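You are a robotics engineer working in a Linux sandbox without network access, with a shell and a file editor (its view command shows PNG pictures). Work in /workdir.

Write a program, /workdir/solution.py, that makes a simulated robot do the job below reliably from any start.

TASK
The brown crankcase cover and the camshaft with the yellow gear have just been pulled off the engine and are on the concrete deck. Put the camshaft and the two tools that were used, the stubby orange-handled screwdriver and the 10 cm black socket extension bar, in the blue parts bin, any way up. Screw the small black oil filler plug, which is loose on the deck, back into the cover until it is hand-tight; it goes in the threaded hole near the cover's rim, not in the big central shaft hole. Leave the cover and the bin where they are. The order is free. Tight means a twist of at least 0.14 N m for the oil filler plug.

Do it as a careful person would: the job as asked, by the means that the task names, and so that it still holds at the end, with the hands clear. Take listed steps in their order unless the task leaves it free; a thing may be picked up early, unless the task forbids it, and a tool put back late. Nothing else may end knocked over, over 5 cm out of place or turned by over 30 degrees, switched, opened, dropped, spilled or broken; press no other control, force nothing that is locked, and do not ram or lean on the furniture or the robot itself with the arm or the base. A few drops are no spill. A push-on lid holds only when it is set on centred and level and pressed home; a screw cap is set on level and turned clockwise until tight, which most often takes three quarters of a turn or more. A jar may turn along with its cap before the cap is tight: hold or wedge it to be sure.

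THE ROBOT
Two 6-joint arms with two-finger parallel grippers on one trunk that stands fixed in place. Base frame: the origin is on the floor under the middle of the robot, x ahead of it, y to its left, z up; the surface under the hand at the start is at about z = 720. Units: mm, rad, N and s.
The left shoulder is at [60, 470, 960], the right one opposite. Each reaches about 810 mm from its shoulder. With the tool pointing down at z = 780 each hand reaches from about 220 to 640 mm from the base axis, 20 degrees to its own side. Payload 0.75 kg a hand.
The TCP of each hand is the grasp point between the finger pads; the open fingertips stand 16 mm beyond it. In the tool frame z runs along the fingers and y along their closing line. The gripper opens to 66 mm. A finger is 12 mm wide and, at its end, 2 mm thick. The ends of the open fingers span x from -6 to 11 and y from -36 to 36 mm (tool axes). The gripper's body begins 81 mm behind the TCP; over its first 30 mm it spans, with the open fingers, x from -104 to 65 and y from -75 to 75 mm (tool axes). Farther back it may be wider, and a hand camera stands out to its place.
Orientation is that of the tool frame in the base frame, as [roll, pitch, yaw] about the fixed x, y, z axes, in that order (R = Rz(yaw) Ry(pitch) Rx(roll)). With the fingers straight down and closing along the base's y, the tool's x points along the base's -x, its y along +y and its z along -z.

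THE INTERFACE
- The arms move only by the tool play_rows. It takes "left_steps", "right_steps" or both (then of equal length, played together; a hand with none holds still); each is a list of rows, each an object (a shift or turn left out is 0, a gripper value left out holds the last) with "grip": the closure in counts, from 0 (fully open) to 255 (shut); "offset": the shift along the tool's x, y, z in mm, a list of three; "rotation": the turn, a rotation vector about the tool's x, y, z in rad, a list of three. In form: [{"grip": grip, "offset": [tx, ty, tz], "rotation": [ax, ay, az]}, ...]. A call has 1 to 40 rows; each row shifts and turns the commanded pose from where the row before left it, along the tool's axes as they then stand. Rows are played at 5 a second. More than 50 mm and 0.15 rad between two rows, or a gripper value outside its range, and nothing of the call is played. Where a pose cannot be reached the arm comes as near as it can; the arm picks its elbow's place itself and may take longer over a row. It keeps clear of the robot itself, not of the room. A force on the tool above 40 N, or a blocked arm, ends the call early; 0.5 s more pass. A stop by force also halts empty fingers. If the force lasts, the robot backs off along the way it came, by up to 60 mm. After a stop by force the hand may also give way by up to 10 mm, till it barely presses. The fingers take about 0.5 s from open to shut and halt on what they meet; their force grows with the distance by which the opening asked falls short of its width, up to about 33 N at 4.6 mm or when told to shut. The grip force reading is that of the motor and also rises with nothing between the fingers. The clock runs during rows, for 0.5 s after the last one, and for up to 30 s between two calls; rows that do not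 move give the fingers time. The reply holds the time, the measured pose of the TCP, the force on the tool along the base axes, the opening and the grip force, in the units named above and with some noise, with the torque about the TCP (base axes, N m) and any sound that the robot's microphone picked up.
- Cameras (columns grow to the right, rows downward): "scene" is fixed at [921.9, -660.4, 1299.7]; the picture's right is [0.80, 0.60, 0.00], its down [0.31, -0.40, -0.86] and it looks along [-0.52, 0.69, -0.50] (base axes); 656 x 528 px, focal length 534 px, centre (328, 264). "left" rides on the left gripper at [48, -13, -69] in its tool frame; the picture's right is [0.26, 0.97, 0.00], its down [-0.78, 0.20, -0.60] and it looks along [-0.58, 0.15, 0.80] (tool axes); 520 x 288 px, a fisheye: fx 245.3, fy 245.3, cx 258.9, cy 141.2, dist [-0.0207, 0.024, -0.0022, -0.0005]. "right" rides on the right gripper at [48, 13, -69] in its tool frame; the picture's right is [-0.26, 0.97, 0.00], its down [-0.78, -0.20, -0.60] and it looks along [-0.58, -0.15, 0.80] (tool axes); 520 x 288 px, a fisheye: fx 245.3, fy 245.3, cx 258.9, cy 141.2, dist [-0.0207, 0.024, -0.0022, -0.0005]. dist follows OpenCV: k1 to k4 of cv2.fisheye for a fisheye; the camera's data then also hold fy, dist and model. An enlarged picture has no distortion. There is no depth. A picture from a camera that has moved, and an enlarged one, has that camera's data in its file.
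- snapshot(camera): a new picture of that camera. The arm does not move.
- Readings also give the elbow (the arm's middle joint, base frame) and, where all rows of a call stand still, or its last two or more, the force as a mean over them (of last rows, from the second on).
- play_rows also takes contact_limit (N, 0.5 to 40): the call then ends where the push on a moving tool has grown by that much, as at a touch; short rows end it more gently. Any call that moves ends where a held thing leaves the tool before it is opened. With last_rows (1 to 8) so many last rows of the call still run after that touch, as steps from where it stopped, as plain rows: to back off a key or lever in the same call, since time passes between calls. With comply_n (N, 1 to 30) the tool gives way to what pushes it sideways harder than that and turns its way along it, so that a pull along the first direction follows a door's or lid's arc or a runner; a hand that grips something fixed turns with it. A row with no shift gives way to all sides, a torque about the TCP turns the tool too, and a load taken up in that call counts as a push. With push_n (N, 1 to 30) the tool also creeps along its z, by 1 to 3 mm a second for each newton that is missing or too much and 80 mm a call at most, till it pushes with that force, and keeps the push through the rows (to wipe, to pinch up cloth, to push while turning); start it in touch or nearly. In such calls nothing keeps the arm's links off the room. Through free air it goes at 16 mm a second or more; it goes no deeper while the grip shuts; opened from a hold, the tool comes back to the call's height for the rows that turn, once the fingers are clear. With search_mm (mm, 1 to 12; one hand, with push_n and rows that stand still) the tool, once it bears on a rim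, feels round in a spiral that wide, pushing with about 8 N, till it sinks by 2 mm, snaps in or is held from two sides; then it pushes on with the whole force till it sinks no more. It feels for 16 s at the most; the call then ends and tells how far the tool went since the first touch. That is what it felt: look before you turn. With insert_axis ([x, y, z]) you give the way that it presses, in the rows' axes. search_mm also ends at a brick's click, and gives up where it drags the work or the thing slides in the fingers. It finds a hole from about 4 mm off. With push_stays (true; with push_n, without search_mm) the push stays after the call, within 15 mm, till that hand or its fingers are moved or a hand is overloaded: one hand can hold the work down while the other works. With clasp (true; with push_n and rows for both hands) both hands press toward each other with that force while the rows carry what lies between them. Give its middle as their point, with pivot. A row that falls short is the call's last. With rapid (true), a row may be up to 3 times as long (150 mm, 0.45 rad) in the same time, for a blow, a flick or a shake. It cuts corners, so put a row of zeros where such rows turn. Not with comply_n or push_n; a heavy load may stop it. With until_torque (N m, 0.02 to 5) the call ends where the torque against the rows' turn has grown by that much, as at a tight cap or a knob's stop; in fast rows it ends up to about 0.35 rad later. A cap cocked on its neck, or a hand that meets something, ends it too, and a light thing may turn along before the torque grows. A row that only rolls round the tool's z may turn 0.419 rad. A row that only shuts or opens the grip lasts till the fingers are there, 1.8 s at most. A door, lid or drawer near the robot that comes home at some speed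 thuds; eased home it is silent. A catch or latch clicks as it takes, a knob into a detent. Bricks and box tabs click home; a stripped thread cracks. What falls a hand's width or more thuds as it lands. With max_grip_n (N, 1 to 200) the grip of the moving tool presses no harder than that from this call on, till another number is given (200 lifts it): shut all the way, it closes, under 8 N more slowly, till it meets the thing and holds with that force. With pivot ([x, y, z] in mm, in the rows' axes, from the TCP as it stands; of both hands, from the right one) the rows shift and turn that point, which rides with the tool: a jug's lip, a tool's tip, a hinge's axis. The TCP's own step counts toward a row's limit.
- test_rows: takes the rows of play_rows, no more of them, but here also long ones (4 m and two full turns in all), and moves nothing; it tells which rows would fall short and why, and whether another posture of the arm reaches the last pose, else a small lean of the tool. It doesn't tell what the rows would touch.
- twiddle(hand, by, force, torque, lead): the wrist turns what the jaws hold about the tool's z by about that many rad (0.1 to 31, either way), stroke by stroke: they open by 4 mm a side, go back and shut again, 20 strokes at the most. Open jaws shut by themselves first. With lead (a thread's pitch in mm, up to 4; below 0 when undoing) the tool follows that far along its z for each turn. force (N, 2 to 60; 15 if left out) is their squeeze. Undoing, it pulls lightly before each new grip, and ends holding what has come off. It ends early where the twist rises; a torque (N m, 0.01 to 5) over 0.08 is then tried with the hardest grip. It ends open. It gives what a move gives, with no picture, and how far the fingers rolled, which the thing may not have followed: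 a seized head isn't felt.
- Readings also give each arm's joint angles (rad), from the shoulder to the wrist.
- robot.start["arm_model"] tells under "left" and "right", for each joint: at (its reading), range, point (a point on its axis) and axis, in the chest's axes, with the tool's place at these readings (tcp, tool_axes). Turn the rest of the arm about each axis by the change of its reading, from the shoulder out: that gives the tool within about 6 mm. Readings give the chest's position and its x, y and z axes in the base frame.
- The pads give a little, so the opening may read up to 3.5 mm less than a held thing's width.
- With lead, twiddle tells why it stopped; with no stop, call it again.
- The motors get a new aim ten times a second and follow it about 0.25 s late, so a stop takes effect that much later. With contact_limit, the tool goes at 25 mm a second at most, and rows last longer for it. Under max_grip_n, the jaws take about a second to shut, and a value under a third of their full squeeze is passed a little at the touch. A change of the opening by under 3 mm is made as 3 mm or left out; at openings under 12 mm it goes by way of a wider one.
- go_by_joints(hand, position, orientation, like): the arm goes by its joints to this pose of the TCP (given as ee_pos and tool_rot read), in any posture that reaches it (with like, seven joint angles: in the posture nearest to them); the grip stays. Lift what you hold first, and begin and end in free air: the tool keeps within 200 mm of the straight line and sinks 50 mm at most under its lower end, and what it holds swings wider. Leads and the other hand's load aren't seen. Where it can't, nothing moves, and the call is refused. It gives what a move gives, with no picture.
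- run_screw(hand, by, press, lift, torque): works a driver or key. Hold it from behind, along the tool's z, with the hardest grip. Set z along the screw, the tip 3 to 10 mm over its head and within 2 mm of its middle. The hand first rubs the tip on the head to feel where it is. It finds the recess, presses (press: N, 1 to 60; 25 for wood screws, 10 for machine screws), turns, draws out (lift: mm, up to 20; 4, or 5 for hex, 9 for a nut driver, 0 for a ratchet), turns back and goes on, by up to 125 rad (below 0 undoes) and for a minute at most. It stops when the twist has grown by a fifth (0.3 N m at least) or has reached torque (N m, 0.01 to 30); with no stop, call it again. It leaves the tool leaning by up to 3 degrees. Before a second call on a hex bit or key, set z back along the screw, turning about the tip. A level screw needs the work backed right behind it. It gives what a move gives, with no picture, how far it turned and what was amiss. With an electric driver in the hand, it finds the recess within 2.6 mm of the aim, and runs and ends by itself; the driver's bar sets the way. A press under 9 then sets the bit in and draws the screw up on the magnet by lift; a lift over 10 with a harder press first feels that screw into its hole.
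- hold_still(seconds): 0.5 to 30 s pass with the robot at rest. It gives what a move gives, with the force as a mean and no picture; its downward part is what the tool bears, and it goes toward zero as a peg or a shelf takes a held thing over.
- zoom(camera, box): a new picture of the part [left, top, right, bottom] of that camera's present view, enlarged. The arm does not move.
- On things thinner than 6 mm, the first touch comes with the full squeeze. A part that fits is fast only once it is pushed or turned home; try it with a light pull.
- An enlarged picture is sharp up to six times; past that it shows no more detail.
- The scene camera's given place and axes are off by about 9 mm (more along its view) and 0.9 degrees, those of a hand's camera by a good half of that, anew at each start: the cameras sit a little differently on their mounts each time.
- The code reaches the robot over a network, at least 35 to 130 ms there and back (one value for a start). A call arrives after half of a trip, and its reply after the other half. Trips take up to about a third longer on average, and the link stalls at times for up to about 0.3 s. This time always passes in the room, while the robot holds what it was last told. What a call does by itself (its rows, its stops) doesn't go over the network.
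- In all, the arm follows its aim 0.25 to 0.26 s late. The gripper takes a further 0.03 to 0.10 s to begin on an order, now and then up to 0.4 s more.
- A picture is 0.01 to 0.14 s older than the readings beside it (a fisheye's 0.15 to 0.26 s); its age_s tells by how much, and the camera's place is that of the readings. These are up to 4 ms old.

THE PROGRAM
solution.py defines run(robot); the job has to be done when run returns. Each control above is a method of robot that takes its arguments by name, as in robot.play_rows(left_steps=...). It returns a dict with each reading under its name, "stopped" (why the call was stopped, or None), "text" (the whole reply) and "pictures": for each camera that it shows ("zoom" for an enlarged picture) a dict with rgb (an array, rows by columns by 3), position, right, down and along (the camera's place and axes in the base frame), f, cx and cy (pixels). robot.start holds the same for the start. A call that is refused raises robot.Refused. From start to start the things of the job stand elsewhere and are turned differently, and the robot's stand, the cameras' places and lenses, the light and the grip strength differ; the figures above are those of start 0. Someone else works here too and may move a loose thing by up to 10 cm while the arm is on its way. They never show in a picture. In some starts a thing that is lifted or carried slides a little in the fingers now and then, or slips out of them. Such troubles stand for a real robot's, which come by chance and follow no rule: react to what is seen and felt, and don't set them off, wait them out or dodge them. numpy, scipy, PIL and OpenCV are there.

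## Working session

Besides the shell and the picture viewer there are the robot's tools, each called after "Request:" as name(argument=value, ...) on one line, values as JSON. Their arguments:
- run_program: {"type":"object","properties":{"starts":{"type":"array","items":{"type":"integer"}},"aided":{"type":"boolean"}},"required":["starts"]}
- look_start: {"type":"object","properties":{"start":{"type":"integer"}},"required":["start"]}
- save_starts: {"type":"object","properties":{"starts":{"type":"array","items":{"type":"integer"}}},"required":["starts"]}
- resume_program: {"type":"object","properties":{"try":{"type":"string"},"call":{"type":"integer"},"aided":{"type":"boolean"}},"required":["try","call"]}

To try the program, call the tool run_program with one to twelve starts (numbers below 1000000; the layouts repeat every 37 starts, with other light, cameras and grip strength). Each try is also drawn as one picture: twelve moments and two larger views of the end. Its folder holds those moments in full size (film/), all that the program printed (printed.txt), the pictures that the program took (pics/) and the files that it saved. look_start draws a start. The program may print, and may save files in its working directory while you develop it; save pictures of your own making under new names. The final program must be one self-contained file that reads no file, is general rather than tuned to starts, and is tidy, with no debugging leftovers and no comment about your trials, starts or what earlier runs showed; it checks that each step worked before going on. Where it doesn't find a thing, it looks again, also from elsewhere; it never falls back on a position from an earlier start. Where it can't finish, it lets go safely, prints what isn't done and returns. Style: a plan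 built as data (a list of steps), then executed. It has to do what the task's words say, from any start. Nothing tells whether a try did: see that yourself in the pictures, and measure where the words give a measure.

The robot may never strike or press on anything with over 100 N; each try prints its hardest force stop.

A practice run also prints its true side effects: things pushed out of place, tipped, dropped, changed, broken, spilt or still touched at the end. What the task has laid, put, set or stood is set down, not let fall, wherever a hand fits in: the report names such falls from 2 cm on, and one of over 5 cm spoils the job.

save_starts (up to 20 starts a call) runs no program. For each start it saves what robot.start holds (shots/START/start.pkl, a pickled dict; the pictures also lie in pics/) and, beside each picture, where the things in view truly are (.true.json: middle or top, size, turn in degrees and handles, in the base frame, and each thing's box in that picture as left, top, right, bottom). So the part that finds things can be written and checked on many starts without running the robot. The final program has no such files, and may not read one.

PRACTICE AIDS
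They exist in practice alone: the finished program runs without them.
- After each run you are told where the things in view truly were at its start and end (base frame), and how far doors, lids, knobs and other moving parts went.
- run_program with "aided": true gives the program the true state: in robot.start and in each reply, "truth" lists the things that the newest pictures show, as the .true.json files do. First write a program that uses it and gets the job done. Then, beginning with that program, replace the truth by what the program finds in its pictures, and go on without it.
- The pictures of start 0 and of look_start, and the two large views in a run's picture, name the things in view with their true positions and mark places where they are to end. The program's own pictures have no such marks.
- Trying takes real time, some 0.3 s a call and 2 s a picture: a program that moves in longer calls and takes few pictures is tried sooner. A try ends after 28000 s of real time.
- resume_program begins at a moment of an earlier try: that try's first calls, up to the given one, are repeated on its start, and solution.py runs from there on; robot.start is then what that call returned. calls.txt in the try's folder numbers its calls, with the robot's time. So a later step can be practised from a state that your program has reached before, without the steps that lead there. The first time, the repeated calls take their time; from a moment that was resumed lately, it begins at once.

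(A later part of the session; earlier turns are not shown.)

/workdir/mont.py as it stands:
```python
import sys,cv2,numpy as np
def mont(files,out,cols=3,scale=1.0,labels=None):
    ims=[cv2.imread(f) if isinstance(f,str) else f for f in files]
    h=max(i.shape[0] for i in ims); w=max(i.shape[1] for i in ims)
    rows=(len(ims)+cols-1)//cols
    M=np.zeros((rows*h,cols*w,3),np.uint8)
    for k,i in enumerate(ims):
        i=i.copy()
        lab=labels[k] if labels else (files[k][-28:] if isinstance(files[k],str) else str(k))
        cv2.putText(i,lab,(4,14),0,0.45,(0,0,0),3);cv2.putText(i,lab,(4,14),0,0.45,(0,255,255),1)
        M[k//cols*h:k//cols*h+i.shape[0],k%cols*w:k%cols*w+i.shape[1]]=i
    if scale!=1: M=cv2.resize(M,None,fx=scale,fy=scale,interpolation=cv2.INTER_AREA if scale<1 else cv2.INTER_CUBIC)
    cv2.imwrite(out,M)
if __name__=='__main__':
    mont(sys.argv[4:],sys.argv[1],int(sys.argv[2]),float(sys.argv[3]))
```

```bash
cd /workdir; ls -R runs/003_start0 | head -70; cat runs/003_start0/calls.txt | cut -c1-200; grep -v -E '^(left_|chest)' runs/003_start0/printed.txt | cut -c1-600 | head -150
```

```text
runs/003_start0:
calls.txt
film
film.png
log.pkl
pics
printed.txt
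solution.py

runs/003_start0/film:
00_0s.png
01_0s.png
02_6s.png
03_6s.png
04_6s.png
05_6s.png
06_12s.png
07_12s.png
08_12s.png
09_12s.png
10_14s.png
11_14s.png

runs/003_start0/pics:
000_left.json
000_left.png
000_right.json
000_right.png
000_scene.json
000_scene.png
001_zoom.json
001_zoom.png
002_zoom.json
002_zoom.png
003_zoom.json
003_zoom.png
004_zoom.json
004_zoom.png
005_zoom.json
005_zoom.png
011_right.json
011_right.png
012_zoom.json
012_zoom.png
013_zoom.json
013_zoom.png
022_right.json
022_right.png
024_right.json
024_right.png
1 0.1 s zoom
2 0.2 s zoom
3 0.4 s zoom
4 0.5 s zoom
5 0.6 s zoom
6 0.8 s test_rows
7 3.6 s play_rows
8 4.8 s play_rows
9 6.1 s play_rows
10 6.2 s snapshot
11 6.3 s zoom
12 6.5 s zoom
13 7.3 s play_rows
14 8.2 s play_rows
15 9.0 s play_rows
16 9.8 s play_rows
17 10.7 s play_rows
18 11.5 s play_rows
19 12.7 s play_rows
20 12.9 s snapshot
21 13.9 s play_rows
22 14.0 s snapshot
/workdir/runs/003_start0 ['.link', 'solution.py', 'printed.txt', 'pics'] ['Refused', 'start']
## start 
 time_s: 0.0
right_ee_pos: [261.7, -125.1, 1092.4]
right_tool_rot: [-3.133, -0.005, -3.141]
right_ft_force: [0.4, 0.0, 0.6]
right_moment: [0.06, -0.02, -0.03]
right_grip_width: 66.0
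right_grasp_force: 0.0
right_joint angles: [1.042, 0.155, 0.0, 1.265, 0.0, 1.731, 1.04]
right_elbow: [112.9, -378.9, 1247.0]
[{'name': 'camshaft', 'centre': [335.0, 174.0, 793.0], 'size': [85.0, 85.0, 147.0], 'yaw': 13.0, 'tilt': 0, 'foot_top_z': [720.0, 867.0]}, {'name': 'parts bin', 'top': [689.0, 204.0, 724.0], 'size': [136.0, 221.0], 'yaw': 7.0}, {'name': 'stubby screwdriver', 'centre': [507.0, 376.0, 734.0], 'size': [107.0, 29.0, 29.0], 'yaw': -1.0, 'tilt': 1, 'foot_top_z': [719.0, 749.0]}, {'name': 'parts bin', 'centre': [689.0, 204.0, 782.0], 'size': [150.0, 235.0, 125.0], 'yaw': 7.0, 'tilt': 0, 'foot_top_z': [720.0, 845.0], 'handles': [[704.0, 90.0, 785.0]]}, {'name': 'extension bar', 'centre': [362.0, -99.0
## zoom grip 
 4.06 times; it has an f, cx and cy of its own
## zoom grip2 
 4.06 times; it has an f, cx and cy of its own
## zoom plug 
 7.29 times; it has an f, cx and cy of its own
## zoom cover 
 3.45 times; it has an f, cx and cy of its own
## zoom cam 
 5.87 times; it has an f, cx and cy of its own
{'stopped': None, 'text': 'every row is in reach', 'every row is in reach': '', 'truth': [{'name': 'camshaft', 'centre': [335.0, 174.0, 793.0], 'size': [85.0, 85.0, 147.0], 'yaw': 13.0, 'tilt': 0, 'foot_top_z': [720.0, 867.0]}, {'name': 'parts bin', 'top': [689.0, 204.0, 724.0], 'size': [136.0, 221.0], 'yaw': 7.0}, {'name': 'stubby screwdriver', 'centre': [507.0, 376.0, 734.0], 'size': [107.0, 29.0, 29.0], 'yaw': -1.0, 'tilt': 1, 'foot_top_z': [719.0, 749.0]}, {'name': 'parts bin', 'centre': [689.0, 204.0, 782.0], 'size': [150.0, 235.0, 125.0], 'yaw': 7.0, 'tilt': 0, 'foot_top_z': [720.0, 845.
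## move 
 time_s: 3.6
right_ee_pos: [475.9, -199.7, 902.9]
right_tool_rot: [-3.142, -0.005, 3.142]
right_ft_force: [-16.1, -9.2, 0.3]
right_moment: [-0.21, 0.34, -0.01]
right_grip_width: 66.0
right_grasp_force: 0.1
right_joint angles: [0.576, 0.553, 0.0, 1.293, 0.002, 1.3, 0.572]
right_elbow: [234.9, -357.0, 1183.9]
right joints allow a turn about the tool's z of: [2.443, -3.491]
dict_keys(['stopped', 'text', 'time_s', 'left_ee_pos', 'left_tool_rot', 'left_ft_force', 'left_moment', 'left_grip_width', 'left_grasp_force', 'left_joint angles', 'left_elbow', 'right_ee_pos', 'right_tool_rot', 'right_ft_force', 'right_moment', 'right_grip_width', 'right_grasp_force', 'right_joint angles', 'right_elbow', "right joints allow a turn about the tool's z of", 'chest position', 'chest axes', 'truth', 'pictures']) dict_keys([])
## still 
 time_s: 4.8
right_ee_pos: [476.8, -199.6, 902.5]
right_tool_rot: [-3.142, -0.004, -3.14]
right_ft_force: [-14.8, -10.6, 0.4]
right_mean force: [-15.87, -9.68, 0.05]
right_moment: [-0.28, 0.3, -0.05]
right_grip_width: 66.0
right_grasp_force: 0.1
right_joint angles: [0.574, 0.555, 0.0, 1.29, 0.002, 1.3, 0.572]
right_elbow: [234.8, -356.1, 1183.0]
right joints allow a turn about the tool's z of: [2.443, -3.491]
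## still 
 time_s: 6.1
right_ee_pos: [477.2, -199.4, 902.6]
right_tool_rot: [-3.142, -0.004, -3.14]
right_ft_force: [-14.0, -7.7, -0.5]
right_mean force: [-14.32, -8.65, 0.39]
right_moment: [-0.19, 0.29, 0.01]
right_grip_width: 66.0
right_grasp_force: 0.0
right_joint angles: [0.574, 0.557, 0.0, 1.288, 0.002, 1.3, 0.572]
right_elbow: [234.8, -356.1, 1183.0]
right joints allow a turn about the tool's z of: [2.443, -3.491]
## snap 
 taken
## zoom 
 2.22 times; it has an f, cx and cy of its own
## zoom 
 0.49 times; it has an f, cx and cy of its own
## dx 
 time_s: 7.3
right_ee_pos: [477.9, -198.8, 902.9]
right_tool_rot: [3.138, 0.0, -3.141]
right_ft_force: [2.5, 1.8, 4.0]
right_moment: [-0.26, 0.37, -0.01]
right_grip_width: 66.0
right_grasp_force: 0.0
right_joint angles: [0.574, 0.557, 0.0, 1.288, 0.002, 1.297, 0.572]
right_elbow: [234.8, -356.1, 1183.0]
right joints allow a turn about the tool's z of: [2.443, -3.491]
## dx 
 time_s: 8.2
right_ee_pos: [477.1, -199.4, 900.7]
right_tool_rot: [3.14, -0.002, -3.141]
right_ft_force: [7.9, 4.8, 4.3]
right_moment: [-0.28, 0.31, 0.03]
right_grip_width: 66.0
right_grasp_force: 0.1
right_joint angles: [0.574, 0.557, 0.0, 1.295, 0.002, 1.292, 0.572]
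right_elbow: [234.8, -356.1, 1183.0]
right joints allow a turn about the tool's z of: [2.443, -3.491]
## dx 
 time_s: 9.0
right_ee_pos: [475.0, -200.3, 897.4]
right_tool_rot: [-3.14, -0.007, -3.14]
right_ft_force: [11.1, 5.8, 3.4]
right_moment: [-0.27, 0.36, 0.04]
right_grip_width: 66.0
right_grasp_force: 0.1
right_joint angles: [0.576, 0.557, 0.0, 1.306, 0.002, 1.286, 0.572]
right_elbow: [234.8, -356.1, 1183.0]
right joints allow a turn about the tool's z of: [2.443, -3.491]
## dz 
 time_s: 9.8
right_ee_pos: [474.5, -199.9, 897.2]
right_tool_rot: [-3.14, -0.007, -3.14]
right_ft_force: [8.6, 4.3, 2.0]
right_moment: [0.02, -0.08, 0.01]
right_grip_width: 66.0
right_grasp_force: 0.0
right_joint angles: [0.576, 0.557, 0.0, 1.306, 0.002, 1.286, 0.574]
right_elbow: [234.8, -356.1, 1183.0]
right joints allow a turn about the tool's z of: [2.443, -3.491]
## dz 
 time_s: 10.7
right_ee_pos: [474.1, -199.7, 897.4]
right_tool_rot: [-3.138, -0.008, -3.14]
right_ft_force: [4.2, 2.5, -2.0]
right_moment: [0.2, -0.35, 0.04]
right_grip_width: 66.0
right_grasp_force: 0.1
right_joint angles: [0.576, 0.557, 0.0, 1.307, 0.002, 1.288, 0.574]
right_elbow: [234.8, -356.1, 1183.0]
right joints allow a turn about the tool's z of: [2.443, -3.491]
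## dz 
 time_s: 11.5
right_ee_pos: [473.2, -200.7, 897.1]
right_tool_rot: [-3.134, -0.014, -3.14]
right_ft_force: [-3.6, -2.4, -3.3]
right_moment: [0.19, -0.41, 0.04]
right_grip_width: 66.0
right_grasp_force: 0.0
right_joint angles: [0.576, 0.555, 0.0, 1.306, 0.002, 1.295, 0.574]
right_elbow: [234.8, -356.1, 1183.0]
right joints allow a turn about the tool's z of: [2.443, -3.491]
## shut 
 time_s: 12.7
right_ee_pos: [473.2, -200.5, 897.4]
right_tool_rot: [-3.137, -0.014, -3.14]
right_ft_force: [-0.3, -0.6, -3.0]
right_mean force: [-0.45, -0.55, -3.75]
right_moment: [0.12, -0.29, 0.04]
right_grip_width: 0.0
right_grasp_force: 23.9
right_joint angles: [0.578, 0.555, 0.0, 1.306, 0.003, 1.295, 0.574]
right_elbow: [234.8, -356.1, 1183.0]
right joints allow a turn about the tool's z of: [2.443, -3.491]
## snap 
 taken
## half 
 time_s: 13.9
right_ee_pos: [473.2, -200.2, 898.2]
right_tool_rot: [-3.136, -0.012, -3.14]
right_ft_force: [0.1, -1.4, -2.6]
```

```bash
cd /workdir; P=runs/003_start0/pics; python3 mont.py v/a.png 3 1 $P/00{1,2,3,4,5}_zoom.png; python3 mont.py v/b.png 2 1.5 $P/011_right.png $P/022_right.png $P/024_right.png $P/013_zoom.png $P/012_zoom.png; cat $P/012_zoom.json $P/013_zoom.json $P/011_right.json; file $P/*.png | cut -c1-100
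```

```text
{"position": [430.2, -185.8, 970.9], "right": [0.2548, 0.967, 0.0012], "down": [0.7775, -0.2056, 0.5943], "along": [0.5749, -0.1505, -0.8042], "f": 544.5, "cx": 256.5, "cy": 320.8, "age_s": 0.21}{"position": [430.2, -185.7, 970.9], "right": [0.2548, 0.967, 0.0013], "down": [0.7775, -0.2057, 0.5943], "along": [0.575, -0.1504, -0.8042], "f": 121.3, "cx": 259.8, "cy": 259.8, "age_s": 0.224}{"position": [430.2, -185.8, 970.9], "right": [0.2548, 0.967, 0.0011], "down": [0.7776, -0.2056, 0.5942], "along": [0.5748, -0.1505, -0.8043], "f": 245.3, "cx": 258.9, "cy": 141.2, "fy": 245.3, "dist": [-0.0207, 0.024, -0.0022, -0.0005], "model": "fisheye", "age_s": 0.213}bash: file: command not found
```

View /workdir/v/a.png

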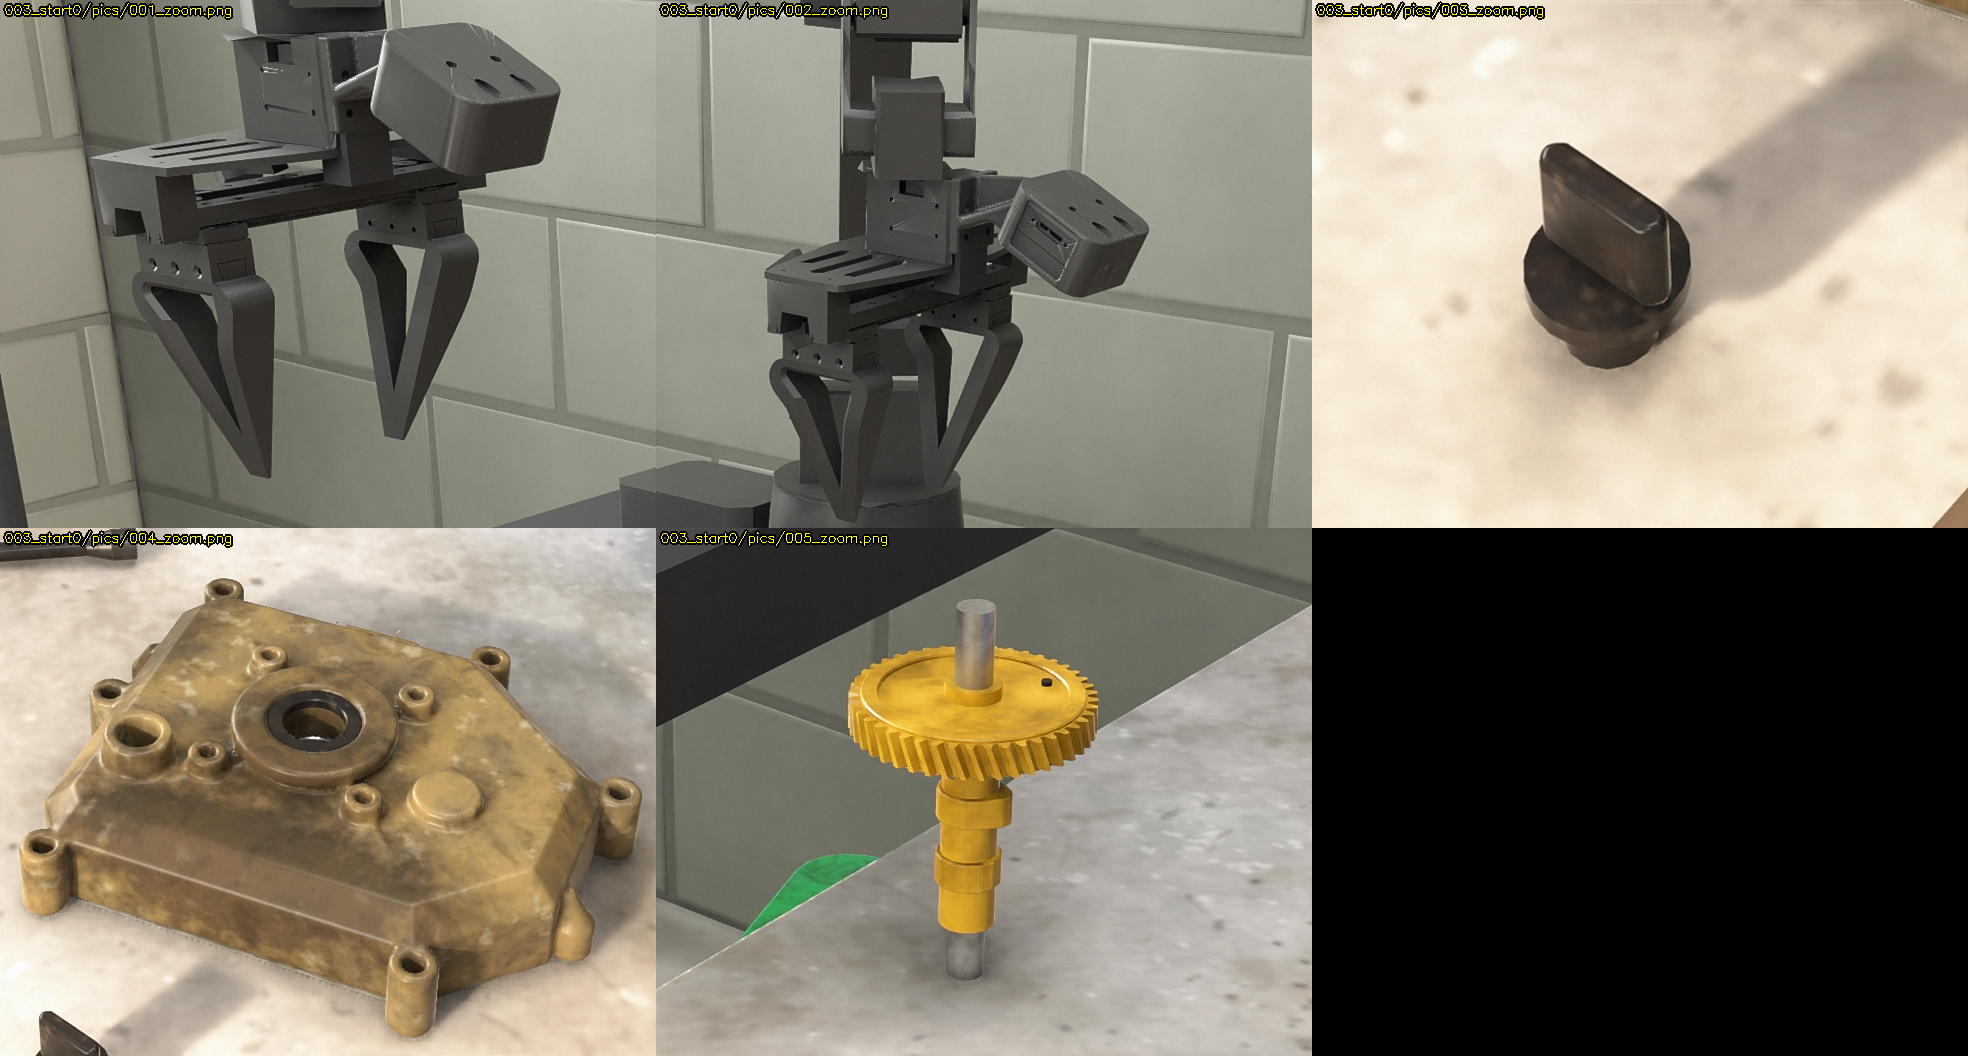

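View /workdir/v/b.png

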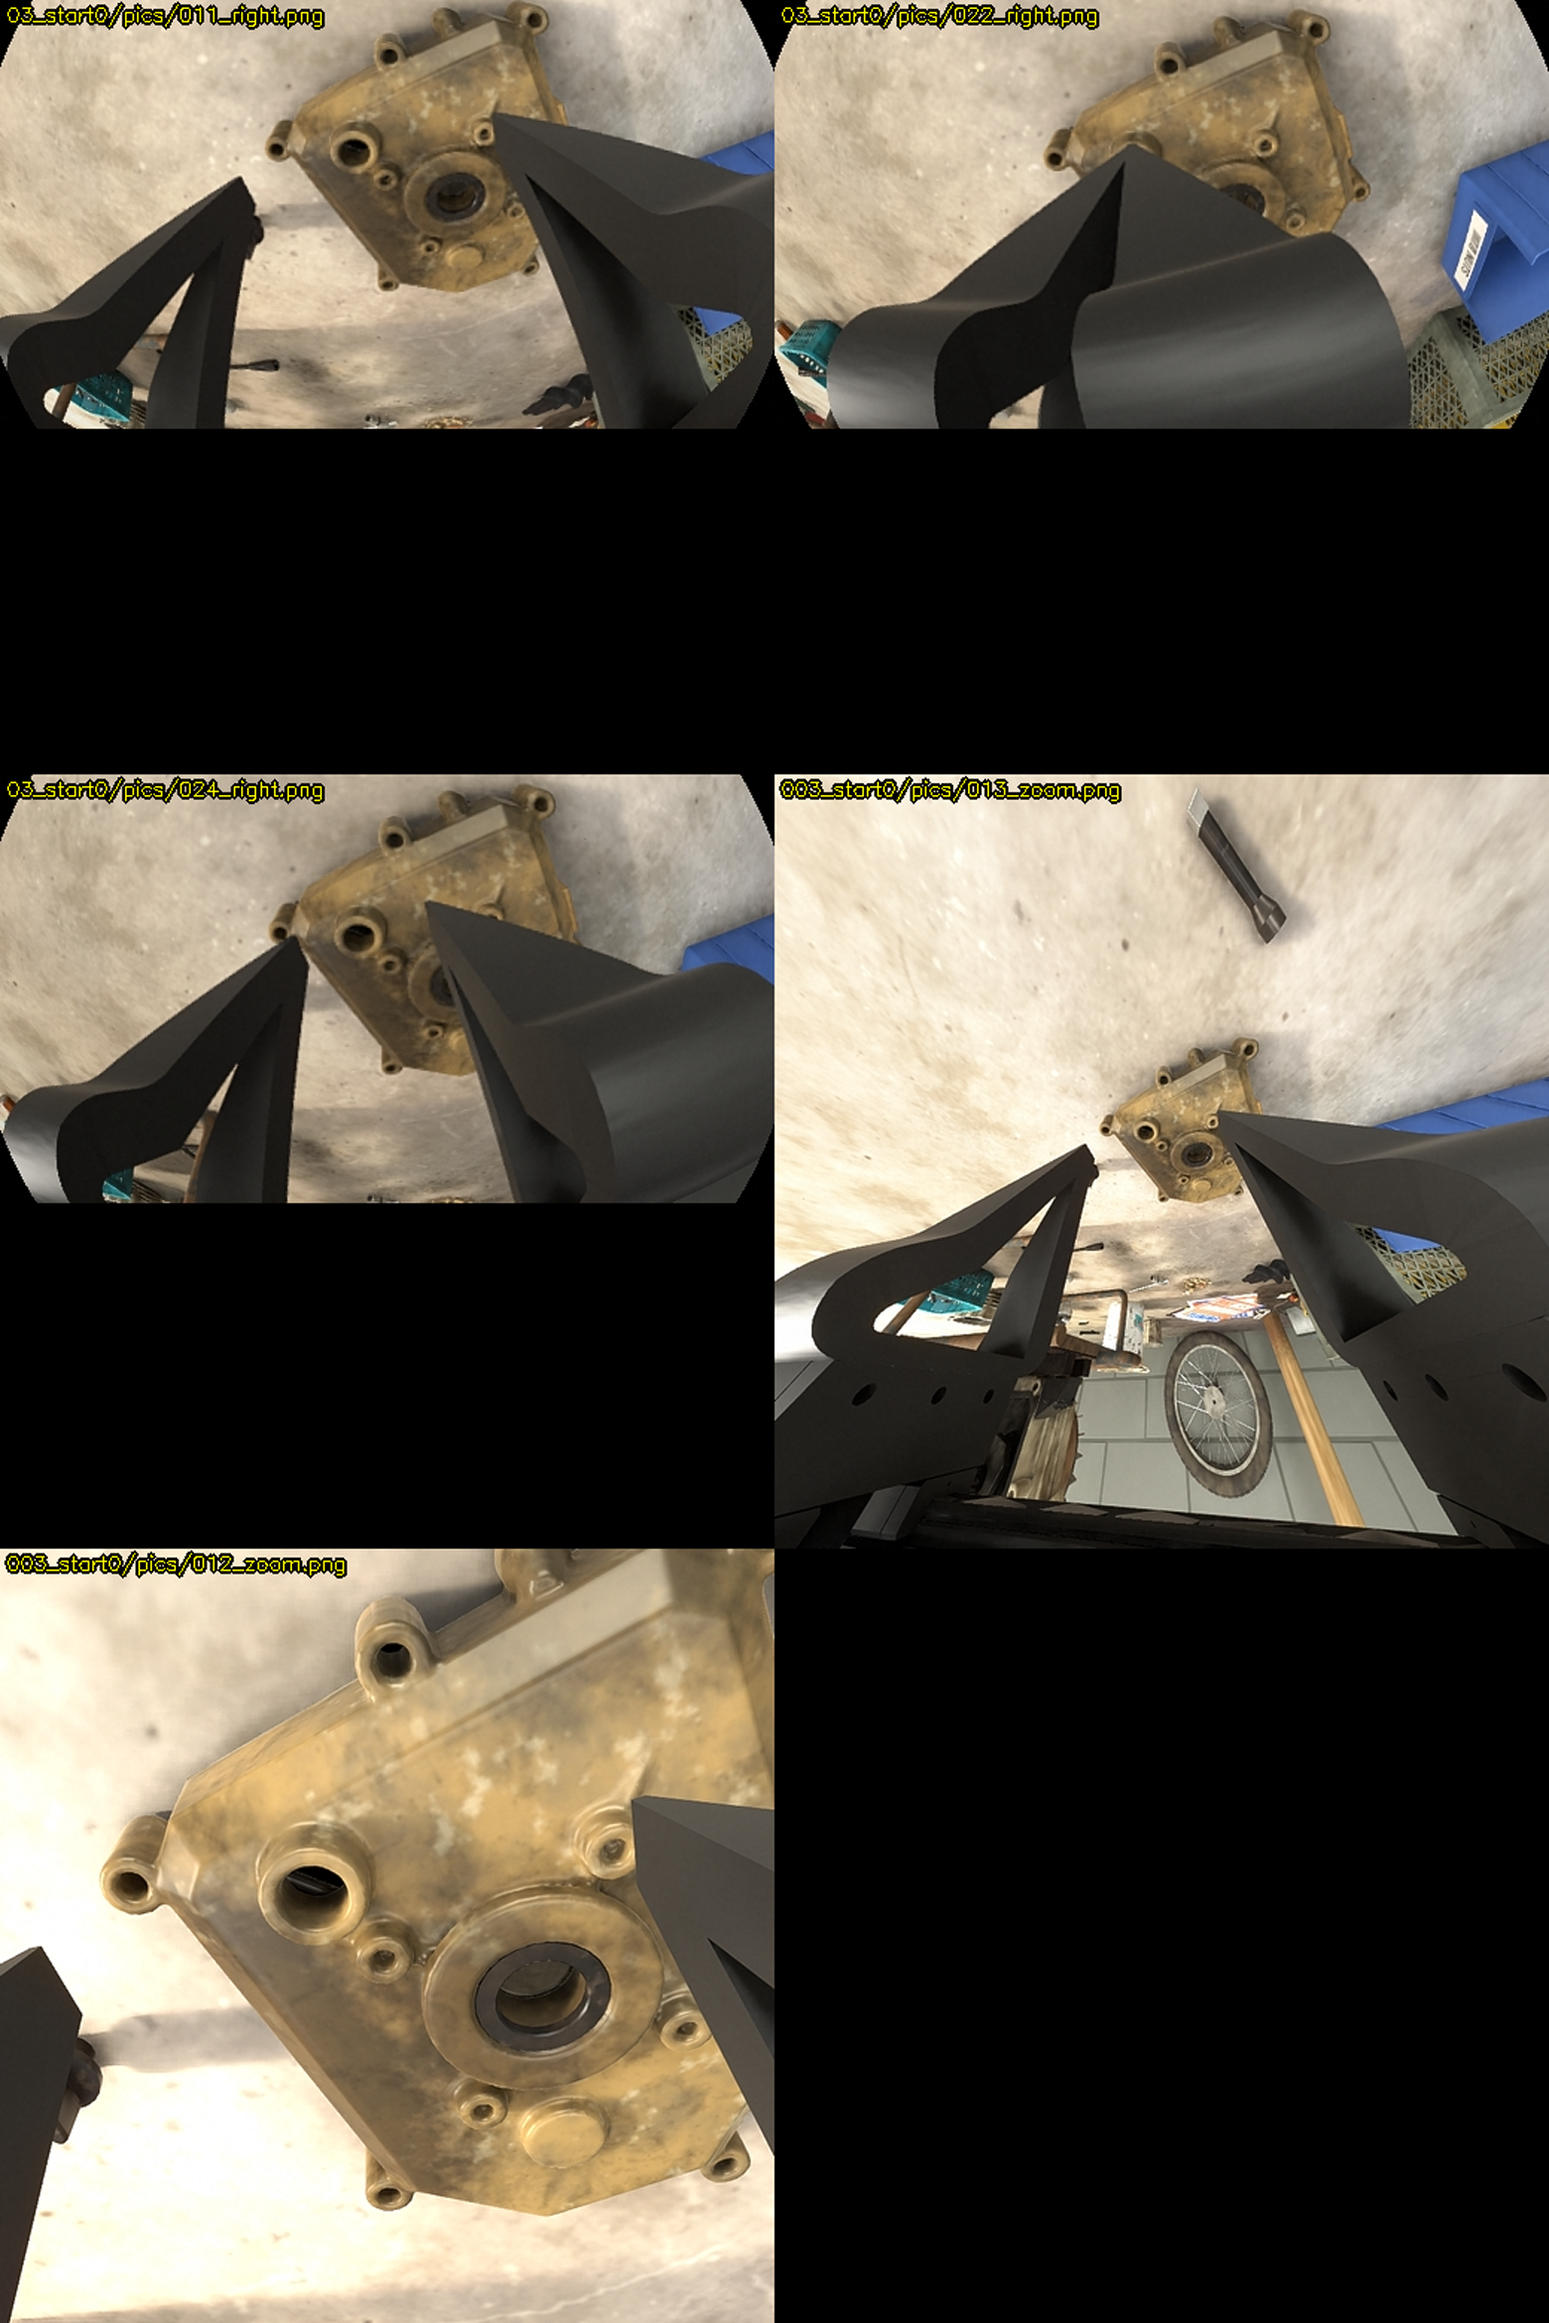

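```bash
cd /workdir
cat > dev.py <<'E'
import numpy as np, pickle, os, time, sys
from scipy.spatial.transform import Rotation as Rot
LOG=[]
DOWN=np.diag([-1.,1,-1])
def rv(v): return Rot.from_rotvec(v).as_matrix()
def rvec(R): return Rot.from_matrix(R).as_rotvec()
def pose(r,h):
    return np.array(r[h+'_ee_pos']),Rot.from_euler('xyz',r[h+'_tool_rot']).as_matrix()
IDX=[0,1,3,4,5,6]
class Kin:
    def __init__(s,start,h):
        m=start['arm_model'][h]; c=np.array(start['chest position'])
        c=np.array([0,0,960.])
        s.at=np.array(m['at'])[IDX]; s.rng=np.array(m['range'])[IDX]
        s.pt=np.array(m['point'])[IDX]+c; s.ax=np.array(m['axis'])[IDX]; s.ax/=np.linalg.norm(s.ax,axis=1)[:,None]
        s.tcp=np.array(m['tcp'])+c; s.R0=Rot.from_matrix(np.array(m['tool_axes']).T).as_matrix()
    def fk(s,q,jac=False):
        R=np.eye(3);t=np.zeros(3);A=[];P=[]
        for i in range(6):
            A.append(R@s.ax[i]);P.append(R@s.pt[i]+t)
            Ri=rv(s.ax[i]*(q[i]-s.at[i]))
            t=t+R@(s.pt[i]-Ri@s.pt[i]);R=R@Ri
        p=R@s.tcp+t;R=R@s.R0
        if jac:
            A=np.array(A);P=np.array(P)
            return p,R,np.vstack([np.cross(A,p-P).T,A.T])
        return p,R
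    def ik(s,p,R,q0):
        q=np.array(q0,float)
        for it in range(60):
            p0,R0,J=s.fk(q,True)
            e=np.r_[p-p0,200*rvec(R@R0.T)];J=J*np.array([1,1,1,200,200,200])[:,None]
            if np.linalg.norm(e)<0.01: break
            dq=np.linalg.solve(J.T@J+4*np.eye(6),J.T@e)
            q=np.clip(q+dq*min(1,0.3/np.abs(dq).max()),s.rng[:,0],s.rng[:,1])
        return q,np.linalg.norm(e)
def rows(p,R,p1,R1,step=30,rstep=0.12):
    v=rvec(R.T@R1)
    n=int(max(1,np.ceil(np.linalg.norm(p1-p)/step),np.ceil(np.linalg.norm(v)/rstep)))
    out=[]
    for k in range(n):
        Rk=R@rv(v*k/n)
        out.append({'offset':list(map(float,Rk.T@(p1-p)/n)),'rotation':list(map(float,v/n))})
    return out
def ori(yaw,tx=0,ty=0):
    return rv(np.radians([tx,ty,0]))@rv([0,0,np.radians(yaw)])@DOWN
class Dev:
    def __init__(s,robot):
        s.robot=robot; s.r=robot.start; s.cmd={h:pose(s.r,h) for h in('left','right')}
        s.log('start',s.r)
    def log(s,name,r,**k):
        LOG.append(dict(name=name,r=r,cmd=dict(s.cmd),state={a:b for a,b in s.r.items() if a!='pictures'},**k)); return r
    def go(s,h,p,R,still=1,step=30,**kw):
        p=np.array(p,float)
        rw=rows(*s.cmd[h],p,R,step)+[{}]*still
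        s.r=s.robot.play_rows(**{h+'_steps':rw},**kw); s.cmd[h]=(p,R)
        if s.r['stopped']: print('STOP',s.r['stopped'])
        return s.log('go',s.r,hand=h)
    def grip(s,h,g,**kw):
        s.r=s.robot.play_rows(**{h+'_steps':[{'grip':g}]},**kw); return s.log('grip',s.r,hand=h)
    def zoom(s,c,box):
        return s.log('zoom',s.robot.zoom(camera=c,box=box),cam=c)
    def save(s): pickle.dump(LOG,open('log.pkl','wb'))
E
cat dev.py > solution.py; cat >> solution.py <<'E'
def run(robot):
    d=Dev(robot); rng=np.random.default_rng(1)
    T={t['name']:np.array(t['centre']) for t in robot.start['truth'] if 'centre' in t}
    K={h:Kin(robot.start,h) for h in('left','right')}
    c=T['crankcase cover']
    for h in('right','left'):
        sh=np.array([60,-470 if h=='right' else 470,960.])
        q=K[h].at; n=0
        home=d.cmd[h]
        while n<22:
            if h=='right':
                p=c+[rng.uniform(-280,20),rng.uniform(-250,60),0]; p[2]=rng.uniform(830,1000)
            else:
                p=np.array([rng.uniform(280,620),rng.uniform(50,500),rng.uniform(930,1030)])
            R=ori(rng.uniform(-70,70),rng.normal()*8,rng.normal()*8)
            q1,e=K[h].ik(p,R,q)
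            if e>0.1 or q1[2]<0.4 or p[0]<280: continue
            q=q1;n+=1
            d.go(h,p,R,2)
            d.zoom(h,[80,0,440,150])
        d.go(h,[300,np.sign(sh[1])*420,1050],DOWN)
    d.save()
E
```

```text
(no output)
```

Request:
run_program(starts=[0,4,7], aided=true)

```text
start 0: the program ran to its end; ended at 141 s after 90 calls; force stops 0; side effects: none; picture: runs/004_start0/film.png
truly, at the start (base frame, mm): camshaft middle [335.0, 174.0, 793.0], turned 13.0 degrees; parts bin top [689.0, 204.0, 724.0], turned 7.0 degrees; stubby screwdriver middle [507.0, 376.0, 734.0], turned -1.0 degrees; parts bin middle [689.0, 204.0, 782.0], turned 7.0 degrees; extension bar middle [362.0, -99.0, 729.0], turned -177.0 degrees; crankcase cover middle [593.0, -159.0, 748.0], turned 15.0 degrees
truly, at the end (base frame, mm): camshaft middle [335.0, 174.0, 793.0], turned 13.0 degrees; parts bin top [689.0, 204.0, 724.0], turned 7.0 degrees; stubby screwdriver middle [507.0, 376.0, 734.0], turned -1.0 degrees; parts bin middle [689.0, 204.0, 782.0], turned 7.0 degrees; extension bar middle [362.0, -99.0, 729.0], turned -177.0 degrees; crankcase cover middle [593.0, -159.0, 748.0], turned 15.0 degrees; plaster flake middle [404.0, 559.0, 721.0], turned -40.0 degrees; oil filler plug middle [600.0, -340.0, 738.0], turned 0.0 degrees

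start 4: the program ran to its end; ended at 127 s after 90 calls; force stops 0; side effects: none; picture: runs/004_start4/film.png
truly, at the start (base frame, mm): camshaft middle [304.0, 242.0, 793.0], turned -176.0 degrees; stubby screwdriver middle [369.0, 342.0, 734.0], turned 33.0 degrees; parts bin middle [601.0, 301.0, 782.0], turned -12.0 degrees; extension bar middle [318.0, 140.0, 729.0], turned 3.0 degrees; crankcase cover middle [398.0, -99.0, 748.0], turned -94.0 degrees; oil filler plug middle [600.0, -240.0, 738.0], turned 0.0 degrees
truly, at the end (base frame, mm): camshaft middle [304.0, 242.0, 793.0], turned -176.0 degrees; parts bin top [601.0, 301.0, 724.0], turned -12.0 degrees; stubby screwdriver middle [369.0, 342.0, 734.0], turned 33.0 degrees; parts bin middle [601.0, 301.0, 782.0], turned -12.0 degrees; extension bar middle [318.0, 140.0, 729.0], turned 3.0 degrees; crankcase cover middle [398.0, -99.0, 748.0], turned -94.0 degrees; plaster flake middle [404.0, 659.0, 721.0], turned -40.0 degrees

start 7: the program ran to its end; ended at 137 s after 90 calls; force stops 0; side effects: none; picture: runs/004_start7/film.png
truly, at the start (base frame, mm): camshaft middle [299.0, 254.0, 793.0], turned -129.0 degrees; parts bin top [561.0, 239.0, 724.0], turned -88.0 degrees; stubby screwdriver middle [446.0, 442.0, 734.0], turned -100.0 degrees; parts bin middle [561.0, 239.0, 782.0], turned -88.0 degrees; extension bar middle [301.0, 131.0, 729.0], turned 29.0 degrees; crankcase cover middle [537.0, -5.0, 748.0], turned -5.0 degrees
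truly, at the end (base frame, mm): camshaft middle [299.0, 254.0, 793.0], turned -129.0 degrees; parts bin top [561.0, 239.0, 724.0], turned -88.0 degrees; stubby screwdriver middle [446.0, 442.0, 734.0], turned -100.0 degrees; parts bin middle [561.0, 239.0, 782.0], turned -88.0 degrees; extension bar middle [301.0, 131.0, 729.0], turned 29.0 degrees; crankcase cover middle [537.0, -5.0, 748.0], turned -5.0 degrees; plaster flake middle [404.0, 659.0, 721.0], turned -40.0 degrees
```

```bash
cd /workdir; ls runs; python3 mont.py v/a.png 5 0.75 $(ls runs/004_start0/pics/*zoom.png | awk 'NR%3==1'); cat > an1.py <<'E'
from dev import *
np.set_printoptions(precision=4,suppress=True,linewidth=160)
for s in (0,4,7):
    L=pickle.load(open(f'runs/004_start{s}/log.pkl','rb'))
    st=L[0]['r']
    for h in('right','left'):
        K=Kin(st,h); qp=K.at; E=[];D=[]
        for l in L:
            if l['name']=='go' and l['hand']==h:
                q=np.array(l['r'][h+'_joint angles'])[IDX]
                p,R=pose(l['r'],h); pf,Rf,J=K.fk(q,True)
                qc,_=K.ik(*l['cmd'][h],q); qm,_=K.ik(p,R,q)
                E.append(np.r_[pf-p,np.degrees(rvec(Rf@R.T))])
                w=np.r_[l['r'][h+'_mean force'],np.array(l['r'][h+'_moment'])*1000]
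                D.append(np.r_[np.sign(qm-qp),1000*(qc-qm),J.T@w/1000])
                qp=qm
        E=np.array(E);D=np.array(D)
        print(s,h,'fk err',E.mean(0),E.std(0))
        for j in range(6):
            A=np.c_[D[:,j],np.ones(len(D))]; c=np.linalg.lstsq(A,D[:,6+j],rcond=None)[0]
            A2=np.c_[D[:,6+j],np.ones(len(D))]; c2=np.linalg.lstsq(A2,D[:,12+j],rcond=None)[0]
            print('  j',j,'lag mrad',c,'res',(D[:,6+j]-A@c).std().round(2),' tau/mrad',c2,(D[:,12+j]-A2@c2).std().round(3))
        if s==0 and h=='right': print(np.round(D[:,:12],1))
E
python3 an1.py
```

```text
003_start0
004_start0
004_start4
004_start7Traceback (most recent call last):
  File "/workdir/an1.py", line 14, in <module>
    w=np.r_[l['r'][h+'_mean force'],np.array(l['r'][h+'_moment'])*1000]
            ~~~~~~^^^^^^^^^^^^^^^^^
KeyError: 'right_mean force'
```

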